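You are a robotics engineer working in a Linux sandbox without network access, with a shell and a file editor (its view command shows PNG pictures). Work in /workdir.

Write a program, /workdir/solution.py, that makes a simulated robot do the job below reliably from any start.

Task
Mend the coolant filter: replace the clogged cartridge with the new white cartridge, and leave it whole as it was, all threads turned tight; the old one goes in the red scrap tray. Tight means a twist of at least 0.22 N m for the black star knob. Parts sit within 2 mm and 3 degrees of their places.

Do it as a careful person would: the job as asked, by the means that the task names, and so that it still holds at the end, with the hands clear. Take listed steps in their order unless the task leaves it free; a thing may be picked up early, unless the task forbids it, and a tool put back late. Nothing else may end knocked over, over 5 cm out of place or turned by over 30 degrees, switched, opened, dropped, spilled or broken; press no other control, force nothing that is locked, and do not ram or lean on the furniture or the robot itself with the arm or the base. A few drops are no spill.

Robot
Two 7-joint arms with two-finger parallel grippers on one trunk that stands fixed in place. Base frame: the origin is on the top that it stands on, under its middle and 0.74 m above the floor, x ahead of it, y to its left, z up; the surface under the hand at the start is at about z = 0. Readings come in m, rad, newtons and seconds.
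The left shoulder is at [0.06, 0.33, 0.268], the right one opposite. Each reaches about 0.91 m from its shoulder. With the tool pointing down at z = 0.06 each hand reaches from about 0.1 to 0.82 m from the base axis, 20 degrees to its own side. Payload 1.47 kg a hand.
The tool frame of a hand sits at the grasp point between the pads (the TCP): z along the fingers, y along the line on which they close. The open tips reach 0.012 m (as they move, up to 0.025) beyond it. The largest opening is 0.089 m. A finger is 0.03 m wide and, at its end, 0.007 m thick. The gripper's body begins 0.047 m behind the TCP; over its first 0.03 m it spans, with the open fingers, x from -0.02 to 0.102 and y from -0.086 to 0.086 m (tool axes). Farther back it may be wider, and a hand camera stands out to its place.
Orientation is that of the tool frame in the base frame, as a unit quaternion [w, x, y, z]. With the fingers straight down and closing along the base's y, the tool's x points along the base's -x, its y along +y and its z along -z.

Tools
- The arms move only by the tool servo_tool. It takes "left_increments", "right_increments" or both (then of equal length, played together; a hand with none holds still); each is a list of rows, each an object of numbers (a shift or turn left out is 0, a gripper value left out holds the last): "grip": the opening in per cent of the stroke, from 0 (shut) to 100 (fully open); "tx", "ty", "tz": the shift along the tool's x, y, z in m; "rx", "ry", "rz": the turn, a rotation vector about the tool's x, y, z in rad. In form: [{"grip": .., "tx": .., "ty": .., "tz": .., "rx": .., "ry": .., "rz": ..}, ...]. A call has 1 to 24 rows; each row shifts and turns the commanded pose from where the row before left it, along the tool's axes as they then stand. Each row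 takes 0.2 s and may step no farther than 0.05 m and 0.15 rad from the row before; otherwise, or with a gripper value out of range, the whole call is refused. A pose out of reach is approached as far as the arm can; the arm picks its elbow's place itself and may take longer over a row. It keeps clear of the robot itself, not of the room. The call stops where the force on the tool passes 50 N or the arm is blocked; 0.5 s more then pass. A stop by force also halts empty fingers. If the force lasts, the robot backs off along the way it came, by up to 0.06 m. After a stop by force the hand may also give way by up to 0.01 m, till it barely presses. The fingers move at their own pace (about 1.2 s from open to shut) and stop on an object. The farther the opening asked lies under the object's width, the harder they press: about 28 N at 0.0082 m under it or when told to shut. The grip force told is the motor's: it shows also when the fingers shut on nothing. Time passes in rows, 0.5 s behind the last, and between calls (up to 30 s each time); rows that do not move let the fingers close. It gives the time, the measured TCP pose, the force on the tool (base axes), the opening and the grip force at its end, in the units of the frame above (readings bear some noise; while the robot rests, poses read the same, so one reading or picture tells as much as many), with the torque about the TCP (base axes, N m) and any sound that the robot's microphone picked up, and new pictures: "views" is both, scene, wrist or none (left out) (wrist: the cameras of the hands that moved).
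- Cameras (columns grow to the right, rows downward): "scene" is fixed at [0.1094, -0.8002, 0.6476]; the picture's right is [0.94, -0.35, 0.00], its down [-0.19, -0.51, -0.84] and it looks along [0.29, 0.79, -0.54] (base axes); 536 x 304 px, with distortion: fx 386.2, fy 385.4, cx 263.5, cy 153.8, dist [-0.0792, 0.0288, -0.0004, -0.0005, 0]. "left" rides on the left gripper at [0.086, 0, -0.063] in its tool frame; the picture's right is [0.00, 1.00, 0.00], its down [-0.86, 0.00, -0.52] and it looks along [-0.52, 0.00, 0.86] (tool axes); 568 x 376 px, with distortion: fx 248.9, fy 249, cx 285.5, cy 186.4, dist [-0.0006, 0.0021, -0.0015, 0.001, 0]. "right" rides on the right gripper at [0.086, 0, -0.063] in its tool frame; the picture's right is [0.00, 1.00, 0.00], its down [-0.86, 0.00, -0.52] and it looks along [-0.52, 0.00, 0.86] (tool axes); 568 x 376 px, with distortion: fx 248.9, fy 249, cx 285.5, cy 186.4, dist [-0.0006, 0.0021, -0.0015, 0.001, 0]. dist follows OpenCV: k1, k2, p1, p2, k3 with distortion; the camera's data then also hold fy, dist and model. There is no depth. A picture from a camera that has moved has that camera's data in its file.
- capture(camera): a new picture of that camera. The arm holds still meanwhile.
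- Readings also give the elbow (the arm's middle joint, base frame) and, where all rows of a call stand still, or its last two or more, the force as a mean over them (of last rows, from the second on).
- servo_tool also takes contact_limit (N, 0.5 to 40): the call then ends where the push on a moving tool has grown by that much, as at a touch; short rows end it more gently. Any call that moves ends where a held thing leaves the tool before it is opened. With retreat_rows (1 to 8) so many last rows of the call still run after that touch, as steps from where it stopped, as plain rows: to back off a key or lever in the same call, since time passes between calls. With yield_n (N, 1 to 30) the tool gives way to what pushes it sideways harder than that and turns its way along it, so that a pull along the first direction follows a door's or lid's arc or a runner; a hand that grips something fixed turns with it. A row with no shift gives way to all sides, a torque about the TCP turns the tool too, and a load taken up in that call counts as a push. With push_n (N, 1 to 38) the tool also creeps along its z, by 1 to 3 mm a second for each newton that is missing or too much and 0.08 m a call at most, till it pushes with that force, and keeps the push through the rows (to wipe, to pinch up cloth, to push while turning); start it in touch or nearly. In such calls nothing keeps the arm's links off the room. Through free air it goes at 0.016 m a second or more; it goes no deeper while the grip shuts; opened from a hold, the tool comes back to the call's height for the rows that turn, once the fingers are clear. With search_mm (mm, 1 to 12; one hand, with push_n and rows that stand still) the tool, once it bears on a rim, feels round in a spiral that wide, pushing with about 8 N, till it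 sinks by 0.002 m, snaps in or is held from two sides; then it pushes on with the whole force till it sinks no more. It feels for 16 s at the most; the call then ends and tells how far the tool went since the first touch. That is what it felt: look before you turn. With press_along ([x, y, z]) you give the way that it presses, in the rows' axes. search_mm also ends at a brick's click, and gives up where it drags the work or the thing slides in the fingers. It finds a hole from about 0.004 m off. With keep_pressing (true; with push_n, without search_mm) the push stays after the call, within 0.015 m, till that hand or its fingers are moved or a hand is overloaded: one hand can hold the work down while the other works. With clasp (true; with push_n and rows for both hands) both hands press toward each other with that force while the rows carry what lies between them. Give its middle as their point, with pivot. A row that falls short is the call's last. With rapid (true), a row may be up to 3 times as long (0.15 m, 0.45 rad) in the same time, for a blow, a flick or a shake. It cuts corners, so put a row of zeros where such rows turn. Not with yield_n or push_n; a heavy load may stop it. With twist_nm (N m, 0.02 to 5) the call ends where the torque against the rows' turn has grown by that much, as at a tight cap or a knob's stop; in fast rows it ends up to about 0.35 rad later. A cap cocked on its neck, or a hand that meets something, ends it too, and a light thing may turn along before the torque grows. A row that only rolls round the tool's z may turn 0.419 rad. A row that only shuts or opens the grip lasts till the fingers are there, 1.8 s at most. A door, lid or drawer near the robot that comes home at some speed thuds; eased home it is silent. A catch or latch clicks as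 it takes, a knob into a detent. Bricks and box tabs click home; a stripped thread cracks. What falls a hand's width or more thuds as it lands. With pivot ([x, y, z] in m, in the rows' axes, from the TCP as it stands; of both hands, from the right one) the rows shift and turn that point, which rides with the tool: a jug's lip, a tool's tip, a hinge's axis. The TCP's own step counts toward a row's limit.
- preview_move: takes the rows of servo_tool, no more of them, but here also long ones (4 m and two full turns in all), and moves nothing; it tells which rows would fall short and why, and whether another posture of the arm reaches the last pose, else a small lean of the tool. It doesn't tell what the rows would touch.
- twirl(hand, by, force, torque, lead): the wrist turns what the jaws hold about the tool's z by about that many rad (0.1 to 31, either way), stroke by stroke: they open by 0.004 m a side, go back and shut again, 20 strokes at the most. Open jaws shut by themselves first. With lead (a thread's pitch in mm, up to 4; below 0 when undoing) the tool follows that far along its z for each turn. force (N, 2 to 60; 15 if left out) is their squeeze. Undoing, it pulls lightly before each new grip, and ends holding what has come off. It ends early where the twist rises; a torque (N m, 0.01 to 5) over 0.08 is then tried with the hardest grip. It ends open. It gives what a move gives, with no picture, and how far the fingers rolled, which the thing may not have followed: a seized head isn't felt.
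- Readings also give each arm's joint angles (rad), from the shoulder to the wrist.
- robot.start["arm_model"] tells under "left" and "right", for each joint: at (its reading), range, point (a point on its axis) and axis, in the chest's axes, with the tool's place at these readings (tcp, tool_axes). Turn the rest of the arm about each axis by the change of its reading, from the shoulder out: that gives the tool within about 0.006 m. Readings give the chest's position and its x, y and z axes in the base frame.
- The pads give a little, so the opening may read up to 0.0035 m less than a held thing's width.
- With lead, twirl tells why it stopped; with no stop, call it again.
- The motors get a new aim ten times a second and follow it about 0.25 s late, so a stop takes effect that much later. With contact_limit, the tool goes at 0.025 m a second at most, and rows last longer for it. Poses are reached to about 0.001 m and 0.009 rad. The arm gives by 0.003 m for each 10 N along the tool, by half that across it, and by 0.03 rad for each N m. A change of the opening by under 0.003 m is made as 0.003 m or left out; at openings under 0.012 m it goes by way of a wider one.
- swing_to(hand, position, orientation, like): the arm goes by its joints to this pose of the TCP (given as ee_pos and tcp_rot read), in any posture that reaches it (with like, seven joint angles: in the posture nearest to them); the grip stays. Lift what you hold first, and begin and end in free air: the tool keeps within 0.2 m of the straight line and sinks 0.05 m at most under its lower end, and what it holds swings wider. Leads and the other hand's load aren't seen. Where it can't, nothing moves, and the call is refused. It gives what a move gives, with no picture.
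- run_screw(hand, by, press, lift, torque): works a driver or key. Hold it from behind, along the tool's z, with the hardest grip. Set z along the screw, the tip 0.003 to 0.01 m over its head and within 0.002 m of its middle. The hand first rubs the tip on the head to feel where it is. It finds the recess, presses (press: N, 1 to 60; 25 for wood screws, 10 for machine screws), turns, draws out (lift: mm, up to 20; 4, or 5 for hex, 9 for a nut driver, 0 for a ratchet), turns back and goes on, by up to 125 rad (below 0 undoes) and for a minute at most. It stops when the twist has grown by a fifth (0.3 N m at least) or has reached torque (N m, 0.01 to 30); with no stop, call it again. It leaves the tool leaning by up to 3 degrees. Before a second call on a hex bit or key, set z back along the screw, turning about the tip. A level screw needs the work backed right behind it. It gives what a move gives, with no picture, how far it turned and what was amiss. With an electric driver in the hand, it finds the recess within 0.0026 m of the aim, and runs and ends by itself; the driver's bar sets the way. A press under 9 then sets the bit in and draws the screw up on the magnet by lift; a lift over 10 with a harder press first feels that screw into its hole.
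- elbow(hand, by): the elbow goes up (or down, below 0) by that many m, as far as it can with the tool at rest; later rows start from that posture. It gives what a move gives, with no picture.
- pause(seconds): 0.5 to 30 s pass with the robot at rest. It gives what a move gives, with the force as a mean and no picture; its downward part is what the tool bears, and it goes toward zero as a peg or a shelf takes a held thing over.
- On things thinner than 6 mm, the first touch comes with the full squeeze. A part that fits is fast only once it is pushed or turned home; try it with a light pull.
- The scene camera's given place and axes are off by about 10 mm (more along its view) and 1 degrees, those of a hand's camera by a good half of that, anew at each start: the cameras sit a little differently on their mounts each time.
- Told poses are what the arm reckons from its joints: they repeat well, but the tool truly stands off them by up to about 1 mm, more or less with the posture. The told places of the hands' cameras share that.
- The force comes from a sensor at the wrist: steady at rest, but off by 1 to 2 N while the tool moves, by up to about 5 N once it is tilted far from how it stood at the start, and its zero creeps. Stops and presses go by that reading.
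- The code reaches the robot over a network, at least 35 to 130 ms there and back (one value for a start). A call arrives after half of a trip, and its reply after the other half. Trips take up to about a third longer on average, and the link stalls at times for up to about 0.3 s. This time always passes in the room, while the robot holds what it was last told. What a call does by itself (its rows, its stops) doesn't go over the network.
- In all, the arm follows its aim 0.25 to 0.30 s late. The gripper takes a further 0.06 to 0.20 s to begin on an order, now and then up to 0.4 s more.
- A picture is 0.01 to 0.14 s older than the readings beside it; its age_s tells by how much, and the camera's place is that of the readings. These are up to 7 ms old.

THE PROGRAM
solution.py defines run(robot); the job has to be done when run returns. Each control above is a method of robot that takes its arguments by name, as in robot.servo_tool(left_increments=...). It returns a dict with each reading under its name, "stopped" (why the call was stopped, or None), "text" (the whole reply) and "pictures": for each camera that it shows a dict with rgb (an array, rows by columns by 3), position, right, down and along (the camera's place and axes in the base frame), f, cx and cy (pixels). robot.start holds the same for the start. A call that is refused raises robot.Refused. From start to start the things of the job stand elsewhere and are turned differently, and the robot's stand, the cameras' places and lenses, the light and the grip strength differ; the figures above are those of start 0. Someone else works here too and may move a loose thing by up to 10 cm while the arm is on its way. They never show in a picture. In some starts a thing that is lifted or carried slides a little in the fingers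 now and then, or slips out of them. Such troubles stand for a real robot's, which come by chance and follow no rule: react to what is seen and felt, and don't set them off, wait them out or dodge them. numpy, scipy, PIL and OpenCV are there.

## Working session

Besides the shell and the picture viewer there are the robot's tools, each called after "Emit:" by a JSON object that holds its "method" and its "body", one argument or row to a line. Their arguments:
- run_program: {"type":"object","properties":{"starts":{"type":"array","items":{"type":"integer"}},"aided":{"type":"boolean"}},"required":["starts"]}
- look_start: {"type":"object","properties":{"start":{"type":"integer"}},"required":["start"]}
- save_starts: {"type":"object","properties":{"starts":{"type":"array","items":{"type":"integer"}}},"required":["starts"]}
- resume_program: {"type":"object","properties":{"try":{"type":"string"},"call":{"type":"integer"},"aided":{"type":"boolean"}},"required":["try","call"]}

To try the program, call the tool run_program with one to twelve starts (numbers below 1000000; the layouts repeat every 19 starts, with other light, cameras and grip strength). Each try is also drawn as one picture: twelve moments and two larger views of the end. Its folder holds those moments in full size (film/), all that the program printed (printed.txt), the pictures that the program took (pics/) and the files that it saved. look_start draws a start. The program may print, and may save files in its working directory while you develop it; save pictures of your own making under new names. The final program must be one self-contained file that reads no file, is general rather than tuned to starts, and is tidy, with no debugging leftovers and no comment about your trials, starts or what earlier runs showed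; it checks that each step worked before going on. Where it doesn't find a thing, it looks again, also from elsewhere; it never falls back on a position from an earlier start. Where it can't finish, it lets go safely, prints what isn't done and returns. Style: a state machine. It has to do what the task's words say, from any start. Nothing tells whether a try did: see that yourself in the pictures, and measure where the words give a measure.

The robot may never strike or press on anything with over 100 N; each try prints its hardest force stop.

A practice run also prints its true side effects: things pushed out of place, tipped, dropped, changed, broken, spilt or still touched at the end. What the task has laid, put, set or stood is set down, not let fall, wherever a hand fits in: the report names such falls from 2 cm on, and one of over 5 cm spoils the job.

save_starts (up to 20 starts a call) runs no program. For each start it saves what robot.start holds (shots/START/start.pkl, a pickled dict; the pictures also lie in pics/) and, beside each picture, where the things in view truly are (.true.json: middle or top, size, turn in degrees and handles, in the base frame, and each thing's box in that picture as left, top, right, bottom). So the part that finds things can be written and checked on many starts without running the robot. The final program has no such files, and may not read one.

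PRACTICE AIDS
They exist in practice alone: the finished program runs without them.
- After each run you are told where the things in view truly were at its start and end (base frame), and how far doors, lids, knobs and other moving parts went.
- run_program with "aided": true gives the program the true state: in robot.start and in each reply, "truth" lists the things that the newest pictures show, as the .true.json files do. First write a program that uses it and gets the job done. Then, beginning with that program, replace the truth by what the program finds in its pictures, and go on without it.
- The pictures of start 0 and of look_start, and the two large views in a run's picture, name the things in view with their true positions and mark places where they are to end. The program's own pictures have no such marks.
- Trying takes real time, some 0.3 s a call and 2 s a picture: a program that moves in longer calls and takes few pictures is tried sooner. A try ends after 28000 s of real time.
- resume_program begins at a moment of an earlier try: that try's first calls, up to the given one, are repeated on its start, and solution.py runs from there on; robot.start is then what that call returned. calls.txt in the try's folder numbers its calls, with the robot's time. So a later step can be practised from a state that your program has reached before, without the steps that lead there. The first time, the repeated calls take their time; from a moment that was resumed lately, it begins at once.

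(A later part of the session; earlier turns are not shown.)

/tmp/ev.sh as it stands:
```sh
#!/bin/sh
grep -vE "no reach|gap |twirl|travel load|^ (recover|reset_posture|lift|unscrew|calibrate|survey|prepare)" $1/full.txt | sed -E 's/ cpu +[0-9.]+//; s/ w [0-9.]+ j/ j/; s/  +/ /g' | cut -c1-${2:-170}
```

Emit:
{"method": "run_program", "body": {
  "starts": [254,255,256,257,258,259,260,261,262,263,264,265],
  "aided": true
}}

```text
start 254: the program ran to its end; ended at 2490 s after 827 calls; force stops 0; side effects: none; picture: runs/034_start254/film.png
truly, at the start (base frame, m): white cartridge middle [0.24, -0.295, 0.032], turned 111.0 degrees; blue filter housing middle [0.26, -0.15, 0.087], turned -90.0 degrees; black star knob middle [0.26, -0.15, 0.143], turned -90.0 degrees; scrap top [0.148, 0.119, 0.004], turned -96.0 degrees; leaflet middle [0.535, -0.171, 0.133], turned -110.0 degrees
truly, at the end (base frame, m): white cartridge middle [0.26, -0.15, 0.074], turned 138.0 degrees; blue filter housing middle [0.26, -0.15, 0.087], turned -97.0 degrees; black star knob middle [0.315, -0.12, 0.017], turned -136.0 degrees; clogged cartridge middle [0.147, 0.121, 0.036], turned -58.0 degrees; scrap top [0.145, 0.12, 0.004], turned -95.0 degrees; red scrap tray middle [0.145, 0.12, 0.018], turned -95.0 degrees
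star knob: it slipped out of the fingers
housing: it slipped out of the fingers
clogged cartridge: it slipped out of the fingers
new cartridge: it slipped out of the fingers
retainer: it slipped out of the fingers
housing: it slipped out of the fingers
star knob: it slipped out of the fingers
star knob: it is not where it was expected
star knob: the fingertips did not meet it
star knob: the fingers met something on the way down
star knob: it is not where it was expected
star knob: the fingertips did not meet it
star knob: it is not where it was expected
star knob: the fingers met something on the way down
star knob: it is not where it was expected
star knob: the fingertips did not meet it
star knob: it is not where it was expected
Not done: star knob onto the filter, knob tightened.

start 255: the program ran to its end; ended at 1002 s after 355 calls; force stops 0; side effects: none; picture: runs/034_start255/film.png
truly, at the start (base frame, m): white cartridge middle [0.2, -0.198, 0.032], turned 24.0 degrees; blue filter housing middle [0.26, -0.05, 0.087], turned -90.0 degrees; black star knob middle [0.26, -0.05, 0.143], turned -90.0 degrees; scrap top [0.204, 0.172, 0.004], turned -125.0 degrees; leaflet middle [0.53, -0.187, 0.133], turned -107.0 degrees; red scrap tray middle [0.204, 0.172, 0.018], turned -125.0 degrees
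truly, at the end (base frame, m): blue filter housing middle [0.26, -0.05, 0.087], turned -86.0 degrees; black star knob middle [0.26, -0.05, 0.142], turned 34.0 degrees; clogged cartridge middle [0.204, 0.171, 0.036], turned -73.0 degrees; scrap top [0.204, 0.172, 0.004], turned -125.0 degrees; red scrap tray middle [0.204, 0.172, 0.018], turned -125.0 degrees; leaflet middle [0.53, -0.187, 0.133], turned -107.0 degrees
star knob: it slipped out of the fingers
housing: it slipped out of the fingers
clogged cartridge: it slipped out of the fingers
new cartridge: it slipped out of the fingers
retainer: it slipped out of the fingers
housing: it slipped out of the fingers
CRASH Traceback (most recent call last):
  File "solution.py", line 1727, in run
    try: job.run()
         ~~~~~~~^^
  File "solution.py", line 1009, in run
    state = state()
  File "solution.py", line 1661, in g
    try: return f()
                ~^^
  File "solution.py", line 1296, in finish
    self.arm.go(at_height(self.arm.stance, HOME[2]))
    ~~~~~~~~~~~^^^^^^^^^^^^^^^^^^^^^^^^^^^^^^^^^^^^^
  File "solution.py", line 743, in go
    self.follow(line(self.stance, goal, step))
    ~~~~~~~~~~~^^^^^^^^^^^^^^^^^^^^^^^^^^^^^^^
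  File "solution.py", line 1740, in follow
    key = (s.part.name, s.goal)
           ^^^^^^
  File "solution.py", line 999, in part
    return self.steps[0][0]
           ~~~~~~~~~~^^^
IndexError: list index out of range

start 256: the program ran to its end; ended at 888 s after 343 calls; force stops 0; side effects: none; picture: runs/034_start256/film.png
truly, at the start (base frame, m): white cartridge middle [0.297, -0.039, 0.032], turned -101.0 degrees; blue filter housing middle [0.21, -0.1, 0.087], turned -90.0 degrees; black star knob middle [0.21, -0.1, 0.143], turned -90.0 degrees; scrap top [0.183, 0.194, 0.004], turned -80.0 degrees; leaflet middle [0.531, 0.004, 0.133], turned -74.0 degrees; ear defenders middle [0.62, -0.6, 0.041], turned -80.0 degrees
truly, at the end (base frame, m): white cartridge middle [0.21, -0.1, 0.074], turned -103.0 degrees; blue filter housing middle [0.21, -0.1, 0.087], turned -96.0 degrees; black star knob middle [0.21, -0.1, 0.142], turned -107.0 degrees; clogged cartridge middle [0.185, 0.196, 0.036], turned -73.0 degrees; scrap top [0.183, 0.194, 0.004], turned -80.0 degrees; leaflet middle [0.531, 0.004, 0.133], turned -74.0 degrees; red scrap tray middle [0.183, 0.194, 0.018], turned -80.0 degrees
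housing: it slipped out of the fingers
clogged cartridge: it slipped out of the fingers
clogged cartridge: it slipped out of the fingers
new cartridge: it slipped out of the fingers
new cartridge: it slipped out of the fingers
retainer: it slipped out of the fingers
housing: it slipped out of the fingers
CRASH Traceback (most recent call last):
  File "solution.py", line 1727, in run
    try: job.run()
         ~~~~~~~^^
  File "solution.py", line 1009, in run
    state = state()
  File "solution.py", line 1661, in g
    try: return f()
                ~^^
  File "solution.py", line 1296, in finish
    self.arm.go(at_height(self.arm.stance, HOME[2]))
    ~~~~~~~~~~~^^^^^^^^^^^^^^^^^^^^^^^^^^^^^^^^^^^^^
  File "solution.py", line 743, in go
    self.follow(line(self.stance, goal, step))
    ~~~~~~~~~~~^^^^^^^^^^^^^^^^^^^^^^^^^^^^^^^
  File "solution.py", line 1740, in follow
    key = (s.part.name, s.goal)
           ^^^^^^
  File "solution.py", line 999, in part
    return self.steps[0][0]
           ~~~~~~~~~~^^^
IndexError: list index out of range

start 257: the program ran to its end; ended at 952 s after 356 calls; force stops 0; side effects: none; picture: runs/034_start257/film.png
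truly, at the start (base frame, m): white cartridge middle [0.118, -0.021, 0.032], turned 145.0 degrees; blue filter housing middle [0.16, -0.15, 0.087], turned -90.0 degrees; black star knob middle [0.16, -0.15, 0.143], turned -90.0 degrees; scrap top [0.216, 0.123, 0.004], turned -99.0 degrees; leaflet middle [0.444, -0.067, 0.133], turned -81.0 degrees; red scrap tray middle [0.216, 0.123, 0.018], turned -99.0 degrees
truly, at the end (base frame, m): blue filter housing middle [0.16, -0.15, 0.087], turned -81.0 degrees; black star knob middle [0.16, -0.15, 0.142], turned -59.0 degrees; clogged cartridge middle [0.215, 0.12, 0.036], turned -89.0 degrees; scrap top [0.216, 0.123, 0.004], turned -99.0 degrees; leaflet middle [0.444, -0.067, 0.133], turned -81.0 degrees; red scrap tray middle [0.216, 0.123, 0.018], turned -99.0 degrees
housing: it slipped out of the fingers
clogged cartridge: it slipped out of the fingers
new cartridge: it slipped out of the fingers
retainer: it slipped out of the fingers
housing: it slipped out of the fingers
star knob: it slipped out of the fingers
CRASH Traceback (most recent call last):
  File "solution.py", line 1727, in run
    try: job.run()
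         ~~~~~~~^^
  File "solution.py", line 1009, in run
    state = state()
  File "solution.py", line 1661, in g
    try: return f()
                ~^^
  File "solution.py", line 1296, in finish
    self.arm.go(at_height(self.arm.stance, HOME[2]))
    ~~~~~~~~~~~^^^^^^^^^^^^^^^^^^^^^^^^^^^^^^^^^^^^^
  File "solution.py", line 743, in go
    self.follow(line(self.stance, goal, step))
    ~~~~~~~~~~~^^^^^^^^^^^^^^^^^^^^^^^^^^^^^^^
  File "solution.py", line 1740, in follow
    key = (s.part.name, s.goal)
           ^^^^^^
  File "solution.py", line 999, in part
    return self.steps[0][0]
           ~~~~~~~~~~^^^
IndexError: list index out of range

start 258: the program ran to its end; ended at 978 s after 392 calls; force stops 2, the hardest at 54 N; side effects: none; picture: runs/034_start258/film.png
truly, at the start (base frame, m): white cartridge middle [-0.002, -0.11, 0.032], turned -120.0 degrees; blue filter housing middle [0.21, -0.1, 0.087], turned -90.0 degrees; black star knob middle [0.21, -0.1, 0.143], turned -90.0 degrees; scrap top [0.19, 0.131, 0.004], turned -67.0 degrees; leaflet middle [0.467, 0.021, 0.133], turned -104.0 degrees; red scrap tray middle [0.19, 0.131, 0.018], turned -67.0 degrees
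truly, at the end (base frame, m): blue filter housing middle [0.21, -0.099, 0.087], turned -91.0 degrees; black star knob middle [0.21, -0.1, 0.142], turned -147.0 degrees; clogged cartridge middle [0.19, 0.13, 0.036], turned -89.0 degrees; scrap top [0.19, 0.131, 0.004], turned -67.0 degrees; leaflet middle [0.467, 0.021, 0.133], turned -104.0 degrees; red scrap tray middle [0.19, 0.131, 0.018], turned -67.0 degrees
housing: it slipped out of the fingers
retainer: it slipped out of the fingers
clogged cartridge: it slipped out of the fingers
new cartridge: it slipped out of the fingers
retainer: it slipped out of the fingers
housing: it slipped out of the fingers
star knob: it met nothing on the rod
star knob: stopped in row 1 (right hand): the force on the tool passed its limit at 54 N (the readings are from after the stop); the commanded pose is now the measured one
star knob: stopped in row 1 (right hand): the force on the tool passed its limit at 54 N (the readings are from after the stop); the commanded pose is now the measured one
CRASH Traceback (most recent call last):
  File "solution.py", line 1727, in run
    try: job.run()
         ~~~~~~~^^
  File "solution.py", line 1009, in run
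    state = state()
  File "solution.py", line 1661, in g
    try: return f()
                ~^^
  File "solution.py", line 1296, in finish
    self.arm.go(at_height(self.arm.stance, HOME[2]))
    ~~~~~~~~~~~^^^^^^^^^^^^^^^^^^^^^^^^^^^^^^^^^^^^^
  File "solution.py", line 743, in go
    self.follow(line(self.stance, goal, step))
    ~~~~~~~~~~~^^^^^^^^^^^^^^^^^^^^^^^^^^^^^^^
  File "solution.py", line 1740, in follow
    key = (s.part.name, s.goal)
           ^^^^^^
  File "solution.py", line 999, in part
    return self.steps[0][0]
           ~~~~~~~~~~^^^
IndexError: list index out of range

start 259: the program ran to its end; ended at 1020 s after 423 calls; force stops 0; side effects: none; picture: runs/034_start259/film.png
truly, at the start (base frame, m): white cartridge middle [0.339, -0.105, 0.032], turned -2.0 degrees; blue filter housing middle [0.26, 0.0, 0.087], turned -90.0 degrees; black star knob middle [0.26, 0.0, 0.143], turned -90.0 degrees; scrap top [0.323, 0.259, 0.004], turned -57.0 degrees; leaflet middle [0.56, -0.019, 0.133], turned -85.0 degrees; red scrap tray middle [0.323, 0.259, 0.018], turned -57.0 degrees
truly, at the end (base frame, m): white cartridge middle [0.26, 0.0, 0.074], turned 18.0 degrees; blue filter housing middle [0.259, 0.0, 0.087], turned -90.0 degrees; black star knob middle [0.26, 0.0, 0.142], turned -138.0 degrees; clogged cartridge middle [0.321, 0.259, 0.036], turned -89.0 degrees; scrap top [0.323, 0.259, 0.004], turned -57.0 degrees; leaflet middle [0.56, -0.019, 0.133], turned -85.0 degrees; red scrap tray middle [0.323, 0.259, 0.018], turned -57.0 degrees
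housing: it slipped out of the fingers
retainer: it slipped out of the fingers
clogged cartridge: it slipped out of the fingers
new cartridge: it slipped out of the fingers
retainer: it slipped out of the fingers
retainer: it is not where it was expected
retainer: there is no clear way to the place
housing: it slipped out of the fingers
CRASH Traceback (most recent call last):
  File "solution.py", line 1727, in run
    try: job.run()
         ~~~~~~~^^
  File "solution.py", line 1009, in run
    state = state()
  File "solution.py", line 1661, in g
    try: return f()
                ~^^
  File "solution.py", line 1296, in finish
    self.arm.go(at_height(self.arm.stance, HOME[2]))
    ~~~~~~~~~~~^^^^^^^^^^^^^^^^^^^^^^^^^^^^^^^^^^^^^
  File "solution.py", line 743, in go
    self.follow(line(self.stance, goal, step))
    ~~~~~~~~~~~^^^^^^^^^^^^^^^^^^^^^^^^^^^^^^^
  File "solution.py", line 1740, in follow
    key = (s.part.name, s.goal)
           ^^^^^^
  File "solution.py", line 999, in part
    return self.steps[0][0]
           ~~~~~~~~~~^^^
IndexError: list index out of range

start 260: the program ran to its end; ended at 918 s after 345 calls; force stops 0; side effects: none; picture: runs/034_start260/film.png
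truly, at the start (base frame, m): white cartridge middle [0.166, -0.195, 0.032], turned 137.0 degrees; blue filter housing middle [0.26, -0.15, 0.087], turned -90.0 degrees; black star knob middle [0.26, -0.15, 0.143], turned -90.0 degrees; scrap top [0.207, 0.036, 0.004], turned -75.0 degrees; leaflet middle [0.543, -0.103, 0.133], turned -95.0 degrees; red scrap tray middle [0.207, 0.036, 0.018], turned -75.0 degrees
truly, at the end (base frame, m): blue filter housing middle [0.26, -0.149, 0.087], turned -94.0 degrees; black star knob middle [0.26, -0.15, 0.142], turned -94.0 degrees; clogged cartridge middle [0.21, 0.036, 0.036], turned -74.0 degrees; scrap top [0.207, 0.036, 0.004], turned -75.0 degrees; red scrap tray middle [0.207, 0.036, 0.018], turned -75.0 degrees; leaflet middle [0.543, -0.103, 0.133], turned -95.0 degrees
star knob: it slipped out of the fingers
housing: it slipped out of the fingers
retainer: it slipped out of the fingers
clogged cartridge: it slipped out of the fingers
new cartridge: it slipped out of the fingers
retainer: it met nothing on the rod
CRASH Traceback (most recent call last):
  File "solution.py", line 1727, in run
    try: job.run()
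         ~~~~~~~^^
  File "solution.py", line 1009, in run
    state = state()
  File "solution.py", line 1661, in g
    try: return f()
                ~^^
  File "solution.py", line 1296, in finish
    self.arm.go(at_height(self.arm.stance, HOME[2]))
    ~~~~~~~~~~~^^^^^^^^^^^^^^^^^^^^^^^^^^^^^^^^^^^^^
  File "solution.py", line 743, in go
    self.follow(line(self.stance, goal, step))
    ~~~~~~~~~~~^^^^^^^^^^^^^^^^^^^^^^^^^^^^^^^
  File "solution.py", line 1740, in follow
    key = (s.part.name, s.goal)
           ^^^^^^
  File "solution.py", line 999, in part
    return self.steps[0][0]
           ~~~~~~~~~~^^^
IndexError: list index out of range

start 261: the program ran to its end; ended at 1069 s after 426 calls; force stops 0; side effects: none; picture: runs/034_start261/film.png
truly, at the start (base frame, m): white cartridge middle [0.264, -0.374, 0.032], turned -152.0 degrees; blue filter housing middle [0.26, -0.05, 0.087], turned -90.0 degrees; black star knob middle [0.26, -0.05, 0.143], turned -90.0 degrees; scrap top [0.224, 0.235, 0.004], turned -108.0 degrees; leaflet middle [0.514, 0.006, 0.133], turned -77.0 degrees
truly, at the end (base frame, m): blue filter housing middle [0.26, -0.05, 0.087], turned -92.0 degrees; black star knob middle [0.26, -0.05, 0.142], turned -125.0 degrees; clogged cartridge middle [0.225, 0.236, 0.036], turned -74.0 degrees; scrap top [0.224, 0.236, 0.004], turned -108.0 degrees; leaflet middle [0.514, 0.006, 0.133], turned -77.0 degrees; red scrap tray middle [0.224, 0.236, 0.018], turned -108.0 degrees
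star knob: it slipped out of the fingers
retainer: it slipped out of the fingers
clogged cartridge: it slipped out of the fingers
clogged cartridge: the arm fell short
new cartridge: it slipped out of the fingers
new cartridge: it is not where it was expected
retainer: it slipped out of the fingers
housing: it slipped out of the fingers
CRASH Traceback (most recent call last):
  File "solution.py", line 1727, in run
    try: job.run()
         ~~~~~~~^^
  File "solution.py", line 1009, in run
    state = state()
  File "solution.py", line 1661, in g
    try: return f()
                ~^^
  File "solution.py", line 1296, in finish
    self.arm.go(at_height(self.arm.stance, HOME[2]))
    ~~~~~~~~~~~^^^^^^^^^^^^^^^^^^^^^^^^^^^^^^^^^^^^^
  File "solution.py", line 743, in go
    self.follow(line(self.stance, goal, step))
    ~~~~~~~~~~~^^^^^^^^^^^^^^^^^^^^^^^^^^^^^^^
  File "solution.py", line 1740, in follow
    key = (s.part.name, s.goal)
           ^^^^^^
  File "solution.py", line 999, in part
    return self.steps[0][0]
           ~~~~~~~~~~^^^
IndexError: list index out of range

start 262: the program ran to its end; ended at 1476 s after 568 calls; force stops 0; side effects: none; picture: runs/034_start262/film.png
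truly, at the start (base frame, m): white cartridge middle [0.369, -0.164, 0.032], turned -96.0 degrees; blue filter housing middle [0.26, -0.1, 0.087], turned -90.0 degrees; black star knob middle [0.26, -0.1, 0.143], turned -90.0 degrees; scrap top [0.363, 0.135, 0.004], turned -98.0 degrees; red scrap tray middle [0.363, 0.135, 0.018], turned -98.0 degrees; leaflet middle [0.586, -0.195, 0.133], turned -99.0 degrees
truly, at the end (base frame, m): white cartridge middle [0.26, -0.1, 0.074], turned -64.0 degrees; blue filter housing middle [0.26, -0.1, 0.087], turned -99.0 degrees; black star knob middle [0.26, -0.1, 0.142], turned -32.0 degrees; clogged cartridge middle [0.364, 0.136, 0.036], turned -75.0 degrees; scrap top [0.363, 0.135, 0.004], turned -98.0 degrees; red scrap tray middle [0.363, 0.135, 0.018], turned -98.0 degrees; leaflet middle [0.588, -0.195, 0.133], turned -99.0 degrees
housing: it slipped out of the fingers
clogged cartridge: it slipped out of the fingers
new cartridge: it slipped out of the fingers
retainer: it slipped out of the fingers
retainer: it is not where it was expected
retainer: there is no clear way to the place
retainer: the fingers met something on the way down
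retainer: it is not where it was expected
housing: it slipped out of the fingers
star knob: it slipped out of the fingers
CRASH Traceback (most recent call last):
  File "solution.py", line 1727, in run
    try: job.run()
         ~~~~~~~^^
  File "solution.py", line 1009, in run
    state = state()
  File "solution.py", line 1661, in g
    try: return f()
                ~^^
  File "solution.py", line 1296, in finish
    self.arm.go(at_height(self.arm.stance, HOME[2]))
    ~~~~~~~~~~~^^^^^^^^^^^^^^^^^^^^^^^^^^^^^^^^^^^^^
  File "solution.py", line 743, in go
    self.follow(line(self.stance, goal, step))
    ~~~~~~~~~~~^^^^^^^^^^^^^^^^^^^^^^^^^^^^^^^
  File "solution.py", line 1740, in follow
    key = (s.part.name, s.goal)
           ^^^^^^
  File "solution.py", line 999, in part
    return self.steps[0][0]
           ~~~~~~~~~~^^^
IndexError: list index out of range

start 263: the program ran to its end; ended at 864 s after 323 calls; force stops 0; side effects: none; picture: runs/034_start263/film.png
truly, at the start (base frame, m): white cartridge middle [0.366, 0.0, 0.032], turned -83.0 degrees; blue filter housing middle [0.26, -0.05, 0.087], turned -90.0 degrees; black star knob middle [0.26, -0.05, 0.143], turned -90.0 degrees; scrap top [0.273, 0.248, 0.004], turned -52.0 degrees; red scrap tray middle [0.273, 0.248, 0.018], turned -52.0 degrees; leaflet middle [0.628, -0.147, 0.133], turned -109.0 degrees
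truly, at the end (base frame, m): white cartridge middle [0.26, -0.049, 0.074], turned -83.0 degrees; blue filter housing middle [0.261, -0.049, 0.087], turned -91.0 degrees; black star knob middle [0.26, -0.05, 0.142], turned 159.0 degrees; clogged cartridge middle [0.269, 0.25, 0.036], turned -75.0 degrees; scrap top [0.273, 0.248, 0.004], turned -52.0 degrees; red scrap tray middle [0.273, 0.248, 0.018], turned -52.0 degrees; leaflet middle [0.628, -0.147, 0.133], turned -109.0 degrees
housing: it slipped out of the fingers
clogged cartridge: it slipped out of the fingers
new cartridge: it slipped out of the fingers
retainer: it slipped out of the fingers
housing: it slipped out of the fingers
star knob: it slipped out of the fingers
CRASH Traceback (most recent call last):
  File "solution.py", line 1727, in run
    try: job.run()
         ~~~~~~~^^
  File "solution.py", line 1009, in run
    state = state()
  File "solution.py", line 1661, in g
    try: return f()
                ~^^
  File "solution.py", line 1296, in finish
    self.arm.go(at_height(self.arm.stance, HOME[2]))
    ~~~~~~~~~~~^^^^^^^^^^^^^^^^^^^^^^^^^^^^^^^^^^^^^
  File "solution.py", line 743, in go
    self.follow(line(self.stance, goal, step))
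    ~~~~~~~~~~~^^^^^^^^^^^^^^^^^^^^^^^^^^^^^^^
  File "solution.py", line 1740, in follow
    key = (s.part.name, s.goal)
           ^^^^^^
  File "solution.py", line 999, in part
    return self.steps[0][0]
           ~~~~~~~~~~^^^
IndexError: list index out of range

start 264: the program ran to its end; ended at 1042 s after 431 calls; force stops 0; side effects: none; picture: runs/034_start264/film.png
truly, at the start (base frame, m): white cartridge middle [0.189, -0.167, 0.032], turned 46.0 degrees; blue filter housing middle [0.26, 0.0, 0.087], turned -90.0 degrees; black star knob middle [0.26, 0.0, 0.143], turned -90.0 degrees; scrap top [0.235, 0.165, 0.004], turned -91.0 degrees; red scrap tray middle [0.235, 0.165, 0.018], turned -91.0 degrees; leaflet middle [0.631, 0.03, 0.133], turned -86.0 degrees
truly, at the end (base frame, m): white cartridge middle [0.26, 0.0, 0.074], turned 68.0 degrees; blue filter housing middle [0.26, 0.0, 0.087], turned -179.0 degrees; black star knob middle [0.26, 0.0, 0.142], turned -65.0 degrees; clogged cartridge middle [0.24, 0.165, 0.036], turned -94.0 degrees; scrap top [0.235, 0.165, 0.004], turned -91.0 degrees; red scrap tray middle [0.235, 0.165, 0.018], turned -91.0 degrees; leaflet middle [0.631, 0.03, 0.133], turned -86.0 degrees
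star knob: it slipped out of the fingers
star knob: it slipped out of the fingers
housing: it slipped out of the fingers
retainer: it slipped out of the fingers
clogged cartridge: it slipped out of the fingers
new cartridge: it slipped out of the fingers
retainer: it slipped out of the fingers
housing: it slipped out of the fingers
star knob: it met nothing on the rod
CRASH Traceback (most recent call last):
  File "solution.py", line 1727, in run
    try: job.run()
         ~~~~~~~^^
  File "solution.py", line 1009, in run
    state = state()
  File "solution.py", line 1661, in g
    try: return f()
                ~^^
  File "solution.py", line 1296, in finish
    self.arm.go(at_height(self.arm.stance, HOME[2]))
    ~~~~~~~~~~~^^^^^^^^^^^^^^^^^^^^^^^^^^^^^^^^^^^^^
  File "solution.py", line 743, in go
    self.follow(line(self.stance, goal, step))
    ~~~~~~~~~~~^^^^^^^^^^^^^^^^^^^^^^^^^^^^^^^
  File "solution.py", line 1740, in follow
    key = (s.part.name, s.goal)
           ^^^^^^
  File "solution.py", line 999, in part
    return self.steps[0][0]
           ~~~~~~~~~~^^^
IndexError: list index out of range

start 265: the program ran to its end; ended at 954 s after 375 calls; force stops 0; side effects: none; picture: runs/034_start265/film.png
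truly, at the start (base frame, m): white cartridge middle [0.025, -0.19, 0.032], turned -69.0 degrees; blue filter housing middle [0.21, 0.0, 0.087], turned -90.0 degrees; black star knob middle [0.21, 0.0, 0.143], turned -90.0 degrees; scrap top [0.285, 0.251, 0.004], turned -115.0 degrees; leaflet middle [0.507, -0.139, 0.133], turned -91.0 degrees; red scrap tray middle [0.285, 0.251, 0.018], turned -115.0 degrees
truly, at the end (base frame, m): blue filter housing middle [0.21, 0.0, 0.087], turned -119.0 degrees; black star knob middle [0.21, 0.0, 0.142], turned -146.0 degrees; clogged cartridge middle [0.284, 0.25, 0.036], turned -90.0 degrees; scrap top [0.285, 0.251, 0.004], turned -115.0 degrees; red scrap tray middle [0.285, 0.251, 0.018], turned -115.0 degrees; leaflet middle [0.507, -0.139, 0.133], turned -91.0 degrees
housing: it slipped out of the fingers
clogged cartridge: it slipped out of the fingers
new cartridge: it slipped out of the fingers
new cartridge: it slipped out of the fingers
retainer: it slipped out of the fingers
housing: it slipped out of the fingers
CRASH Traceback (most recent call last):
  File "solution.py", line 1727, in run
    try: job.run()
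         ~~~~~~~^^
  File "solution.py", line 1009, in run
    state = state()
  File "solution.py", line 1661, in g
    try: return f()
                ~^^
  File "solution.py", line 1296, in finish
    self.arm.go(at_height(self.arm.stance, HOME[2]))
    ~~~~~~~~~~~^^^^^^^^^^^^^^^^^^^^^^^^^^^^^^^^^^^^^
  File "solution.py", line 743, in go
    self.follow(line(self.stance, goal, step))
    ~~~~~~~~~~~^^^^^^^^^^^^^^^^^^^^^^^^^^^^^^^
  File "solution.py", line 1740, in follow
    key = (s.part.name, s.goal)
           ^^^^^^
  File "solution.py", line 999, in part
    return self.steps[0][0]
           ~~~~~~~~~~^^^
IndexError: list index out of range
```

```bash
cd /workdir/runs; grep -n "" 034_start258/full.txt | sed -n '/DROP star knob insert/,$p' | sed -E 's/ cpu +[0-9.]+//; s/  +/ /g' | cut -c1-220 | head -60
```

```text
215: DROP star knob insert [ 0.21 -0.1 0.159 -0.012 0. ]
216: DROP failed: still held
217: insert star knob t 738 [ 0.21 -0.1 0.17 -0.012 0. ] w 0.0349 j [1.0, -0.6, 0.0, 2.8, 0.0, 1.0, -2.2]
218:star knob: it met nothing on the rod
219: gap 7.6 foot off [-0.0, 0.1]
220: regauge #68 True slide [0.0, 0.0, 0.0] [ 0.21 -0.1 0.15] tilt 0.4 err [-0.1, 0.2, 0.1] true tilt 0 over seat 7.6
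221: recover star knob t 740 [ 0.21 -0.1 0.17 -0.012 0. ] w 0.0349 j [1.0, -0.6, 0.0, 2.8, 0.0, 1.0, -2.2]
222: travel load [15, 15, 53] z [19, 19, 19, 19, 18, 15, 12, 12, 12, 12, 9, 6, 6, 6]
223: set_down star knob t 741 [ 0.21 -0.1 0.169 -0.01 0.004] w 0.0349 j [1.0, -0.6, 0.0, 2.8, 0.0, 1.0, -2.1]
224:star knob: stopped in row 1 (right hand): the force on the tool passed its limit at 54 N (the readings are from after the stop); the commanded pose is now the measured one
225: gap 7.5 foot off [-0.2, 0.1]
226: regauge #69 True slide [0.0, 0.0, 0.0] [ 0.21 -0.1 0.15] tilt 0.8 err [-0.3, 0.2, -0.0] true tilt 0 over seat 7.5
227: recover star knob t 743 [ 0.21 -0.1 0.17 -0.01 0.002] w 0.0349 j [1.0, -0.6, 0.0, 2.8, 0.0, 1.0, -2.2]
228: travel load [15, 15, 97] z [19, 19, 19, 19, 18, 15, 12, 12, 12, 12, 9, 6, 6, 6, 6, 6, 6]
229: set_down star knob t 744 [ 0.209 -0.1 0.17 -0.012 0.004] w 0.0349 j [1.0, -0.7, 0.0, 2.8, 0.0, 1.0, -2.2]
230:star knob: stopped in row 1 (right hand): the force on the tool passed its limit at 54 N (the readings are from after the stop); the commanded pose is now the measured one
231: gap 7.5 foot off [-0.9, -0.1]
232: regauge #70 True slide [0.0, 0.0, 0.0] [ 0.209 -0.1 0.15 ] tilt 0.6 err [-0.9, 0.1, -0.1] true tilt 0 over seat 7.5
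233: recover star knob t 746 [ 0.209 -0.1 0.17 -0.012 0. ] w 0.0349 j [1.0, -0.6, 0.0, 2.8, 0.0, 1.0, -2.1]
234: travel load [15, 15, 32] z [19, 19, 19, 19, 19, 18, 18, 17, 14, 12, 12, 12, 12, 12, 12, 12, 12, 12, 9, 9, 9, 9, 6, 6]
235: hover [ 0.42 -0.3 0.031 -0.942 0. ] room 32
236: spot #71 [ 0.421 -0.301 0.011] tilt 0.0 err [-0.1, 0.6, -0.6] true tilt 0 share 0.76
237: set_down star knob t 761 [ 0.42 -0.301 0.081 -0.947 -0.004] w 0.0595 j [0.4, -0.1, -0.4, 2.6, -0.1, 0.6, -2.1]
238: hover [ 0.421 -0.301 0.031 -0.912 0. ] room 32
239: spot #72 [ 0.421 -0.301 0.011] tilt 0.0 err [-0.3, 0.6, -0.6] true tilt 0 share 0.77
240: locate star knob t 763 [ 0.421 -0.301 0.081 -0.912 -0.001] w 0.0595 j [0.4, -0.1, -0.4, 2.6, -0.1, 0.6, -2.1]
241: hover [ 0.421 -0.301 0.031 -0.907 0. ] room 32
242: grasp star knob t 770 [ 0.421 -0.302 0.031 -0.906 0.001] w 0.0349 j [0.5, 0.1, -0.4, 2.6, 0.1, 0.4, -2.2]
243: gap -106.2 foot off [210.6, -201.8]
244: regauge #74 True slide [0.0, 0.0, 0.0] [ 0.421 -0.302 0.036] tilt 0.0 err [-0.4, 0.3, 0.3] true tilt 0 over seat -106.2
245: lift star knob t 772 [ 0.421 -0.302 0.056 -0.905 0.002] w 0.0349 j [0.4, -0.0, -0.4, 2.6, -0.0, 0.5, -2.2]
246: travel load [39, 15, 18] z [6, 9, 9, 9, 9, 9, 12, 12, 12, 12, 12, 12, 12, 12, 12, 15, 18, 18, 19, 19, 19, 19, 19, 19]
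247: hover [ 0.21 -0.1 0.195 -0.641 0. ] room 18
248: gap 32.5 foot off [-1.1, -0.4]
249: regauge #75 True slide [-0.0, -0.0, -0.2] [ 0.209 -0.1 0.175] tilt 0.7 err [-0.2, -0.3, -0.1] true tilt 0 over seat 32.5
250: gap 7.2 foot off [0.1, -0.1]
251: gap 7.5 foot off [0.2, 0.1]
252: regauge #76 True slide [-0.0, 0.1, -0.4] [ 0.21 -0.1 0.15] tilt 1.0 err [0.0, 0.2, -0.1] true tilt 0 over seat 7.5
253: gap 7.5 foot off [0.2, 0.1]
254: insert star knob t 786 [ 0.21 -0.1 0.17 -0.637 -0.003] w 0.0349 j [0.8, -0.6, 0.1, 2.8, 0.1, 1.0, -1.6]
255: twirl [ 0.21 -0.0998 0.1654] 20.944 None
256: twirl [ 0.2102 -0.1 0.1622] 15.708 None
257: twirl [ 0.21 -0.0998 0.1619] 1.553 the twist at the wrist rose to the torque asked for
258: tighten star knob t 947 [ 0.21 -0.1 0.212 -4.497 -0.009] w 0.0605 j [0.6, -0.7, 0.4, 2.7, 0.3, 1.2, 2.1]
259: hover [ 0.21 -0.1 0.162 -0.628 0. ] room 93
260: on_rod #77 [ 0.21 -0.1 0.143] tilt 0.0 err [0.0, 0.1, 0.6] true tilt 0 over seat 0.2
261: hover [ 0.21 -0.1 0.162 -1.083 0. ] room 93
262: twirl [ 0.2098 -0.1 0.1621] 0.0 the twist at the wrist rose to the torque asked for
263: check_knob star knob t 978 [ 0.21 -0.1 0.212 -1.084 -0.001] w 0.0595 j [1.3, -0.7, -0.3, 2.7, -0.2, 1.2, -0.9]
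264: finish t 978 [ 0.21 -0.1 0.212 -1.084 -0.001] w 0.0595 j [1.3, -0.7, -0.3, 2.7, -0.2, 1.2, -0.9]
265:CRASH Traceback (most recent call last):
266: File "solution.py", line 1727, in run
267: try: job.run()
268: ~~~~~~~^^
269: File "solution.py", line 1009, in run
270: state = state()
271: File "solution.py", line 1661, in g
272: try: return f()
273: ~^^
274: File "solution.py", line 1296, in finish
```

```bash
cd /workdir/runs; /tmp/ev.sh 034_start254 150 | sed -n '/DROP star knob insert/,$p' | grep -vE "on_rod|^ locate" | awk '!(/ranked/ && last ~ /ranked/){print} {last=$0}' | head -70
```

```text
 DROP star knob insert [ 0.261 -0.15 0.193 -0.587 0. ]
 insert star knob t 701 [ 0.261 -0.151 0.193 -0.582 -0.001] j [0.7, -0.7, 0.0, 2.7, 0.0, 1.1, -1.9]
star knob: it slipped out of the fingers
 hover [ 0.26 -0.15 0.162 -0.628 0. ] room 93
star knob: it is not where it was expected
 ranked 1.56 [ 0.315 -0.12 0.018] tilt 89.9 err [-0.1, 0.1, 1.3] true tilt 90
 search star knob t 726 [ 0.26 -0.15 0.241 -4.71 0.35 ] j [0.4, -0.5, 0.5, 2.4, -0.0, 1.4, 2.3]
 hover [ 0.323 -0.128 0.033 -3.929 -0.5 ] room -27
 spot #66 [ 0.316 -0.12 0.018] tilt 88.4 err [1.3, -0.4, 1.4] true tilt 90 share 0.66
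 hover [ 0.314 -0.123 0.062 -0.275 0. ] room -8
 draw_clear star knob t 769 [ 0.314 -0.122 0.084 -0.275 0.001] j [1.0, -0.2, -0.3, 2.7, -0.1, 0.6, -2.1]
star knob: the fingertips did not meet it
 ranked 1.10 [ 0.315 -0.12 0.018] tilt 90.2 err [-0.2, 0.2, 1.3] true tilt 90
 search star knob t 842 [ 0.27 -0.1 0.38 -4.41 0.349] j [0.6, -0.4, 0.3, 2.0, -0.2, 1.8, 2.2]
 hover [ 0.323 -0.128 0.032 -3.901 -0.5 ] room -27
 spot #74 [ 0.316 -0.121 0.018] tilt 89.0 err [1.4, -0.6, 1.3] true tilt 90 share 0.66
 hover [ 0.324 -0.129 0.033 -3.937 -0.5 ] room -27
 grasp star knob t 884 [ 0.325 -0.129 0.139 -3.941 -0.498] j [0.7, -0.2, -0.3, 2.5, 0.5, 1.0, 0.9]
star knob: the fingers met something on the way down
 ranked 1.01 [ 0.315 -0.12 0.018] tilt 90.5 err [-0.2, -0.0, 1.3] true tilt 90
 search star knob t 961 [ 0.27 -0.1 0.38 -4.511 0.35 ] j [0.3, -0.4, 0.5, 2.0, -0.1, 1.8, 2.2]
 hover [ 0.127 0.148 0.036 -1.107 0.26 ] room -7
 spot #82 NONE true [0.315, -0.12, 0.017] tilt 90 
star knob: it is not where it was expected
 ranked 1.06 [0.106 0.19 0.022] tilt 89.9 err [-209.0, 310.5, 5.2] true tilt 90
 search star knob t 1073 [ 0.27 -0.1 0.38 -4.612 0.348] j [0.2, -0.4, 0.6, 1.9, -0.0, 1.8, 2.2]
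 hover [ 0.317 -0.122 0.062 -0.784 0. ] room -14
 draw_clear star knob t 1122 [ 0.317 -0.121 0.099 -0.78 -0.006] j [1.0, -0.3, -0.4, 2.7, -0.2, 0.7, -1.6]
star knob: the fingertips did not meet it
 ranked 0.89 [ 0.315 -0.12 0.018] tilt 90.3 err [-0.2, 0.0, 1.3] true tilt 90
 search star knob t 1194 [ 0.27 -0.1 0.38 -4.408 0.35 ] j [0.6, -0.4, 0.3, 2.0, -0.2, 1.8, 2.2]
 hover [ 0.129 0.145 0.035 -1.068 0.5 ] room -10
 spot #97 NONE true [0.315, -0.12, 0.017] tilt 90 
star knob: it is not where it was expected
 ranked 1.04 [0.106 0.19 0.022] tilt 91.0 err [-208.8, 310.3, 5.1] true tilt 90
 search star knob t 1414 [ 0.27 0.12 0.381 -4.205 0.35 ] j [1.0, 0.3, 0.4, 1.2, -0.4, 1.9, 2.4]
 hover [ 0.321 -0.125 0.032 -3.919 -0.26 ] room -26
 spot #111 [ 0.316 -0.121 0.018] tilt 89.3 err [0.9, -0.6, 1.3] true tilt 90 share 0.71
 hover [ 0.322 -0.127 0.032 -3.924 -0.26 ] room -26
 grasp star knob t 1457 [ 0.323 -0.126 0.083 -3.919 -0.266] j [0.6, -0.1, -0.1, 2.7, 0.4, 0.7, 1.0]
star knob: the fingers met something on the way down
 ranked 0.97 [ 0.314 -0.12 0.018] tilt 91.0 err [-0.5, 0.4, 1.4] true tilt 90
 search star knob t 1748 [ 0.25 -0.62 0.261 -6.432 0.35 ] j [-1.7, -0.3, 0.8, 2.2, -0.0, 1.4, 2.3]
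 hover [ 0.117 -0.88 0.033 -7.026 -0.5 ] room 19
 spot #131 NONE true [0.315, -0.12, 0.017] tilt 90 
star knob: it is not where it was expected
 ranked 1.08 [ 0.376 -0.927 0.018] tilt 90.3 err [60.5, -806.9, 1.3] true tilt 90
 search star knob t 2078 [ 0.25 -0.62 0.261 -6.23 0.35 ] j [-1.6, -0.4, 0.7, 2.2, -0.1, 1.4, 2.2]
 hover [ 0.132 0.165 0.062 -1.538 0. ] room 9
 draw_clear star knob t 2146 [ 0.132 0.165 0.041 -1.539 0. ] j [0.6, 0.6, 0.9, 2.1, -0.6, 0.8, 0.3]
star knob: the fingertips did not meet it
 ranked 1.02 [0.102 0.189 0.015] tilt 180.0 err [-213.4, 308.6, -1.5] true tilt 90
 search star knob t 2440 [ 0.25 -0.62 0.26 -6.334 0.349] j [-1.2, -0.3, 0.3, 2.2, -0.2, 1.4, 2.4]
 hover [0.083 0.06 0.036 0.042 0. ] room -10
 spot #170 NONE true [0.315, -0.12, 0.017] tilt 90 
star knob: it is not where it was expected
Not done: star knob onto the filter, knob tightened.
 give_up star knob t 2490 [ 0.082 0.06 0.25 0.043 -0. ] j [1.1, -0.3, 0.4, 2.3, 0.1, 1.2, -1.8]
```

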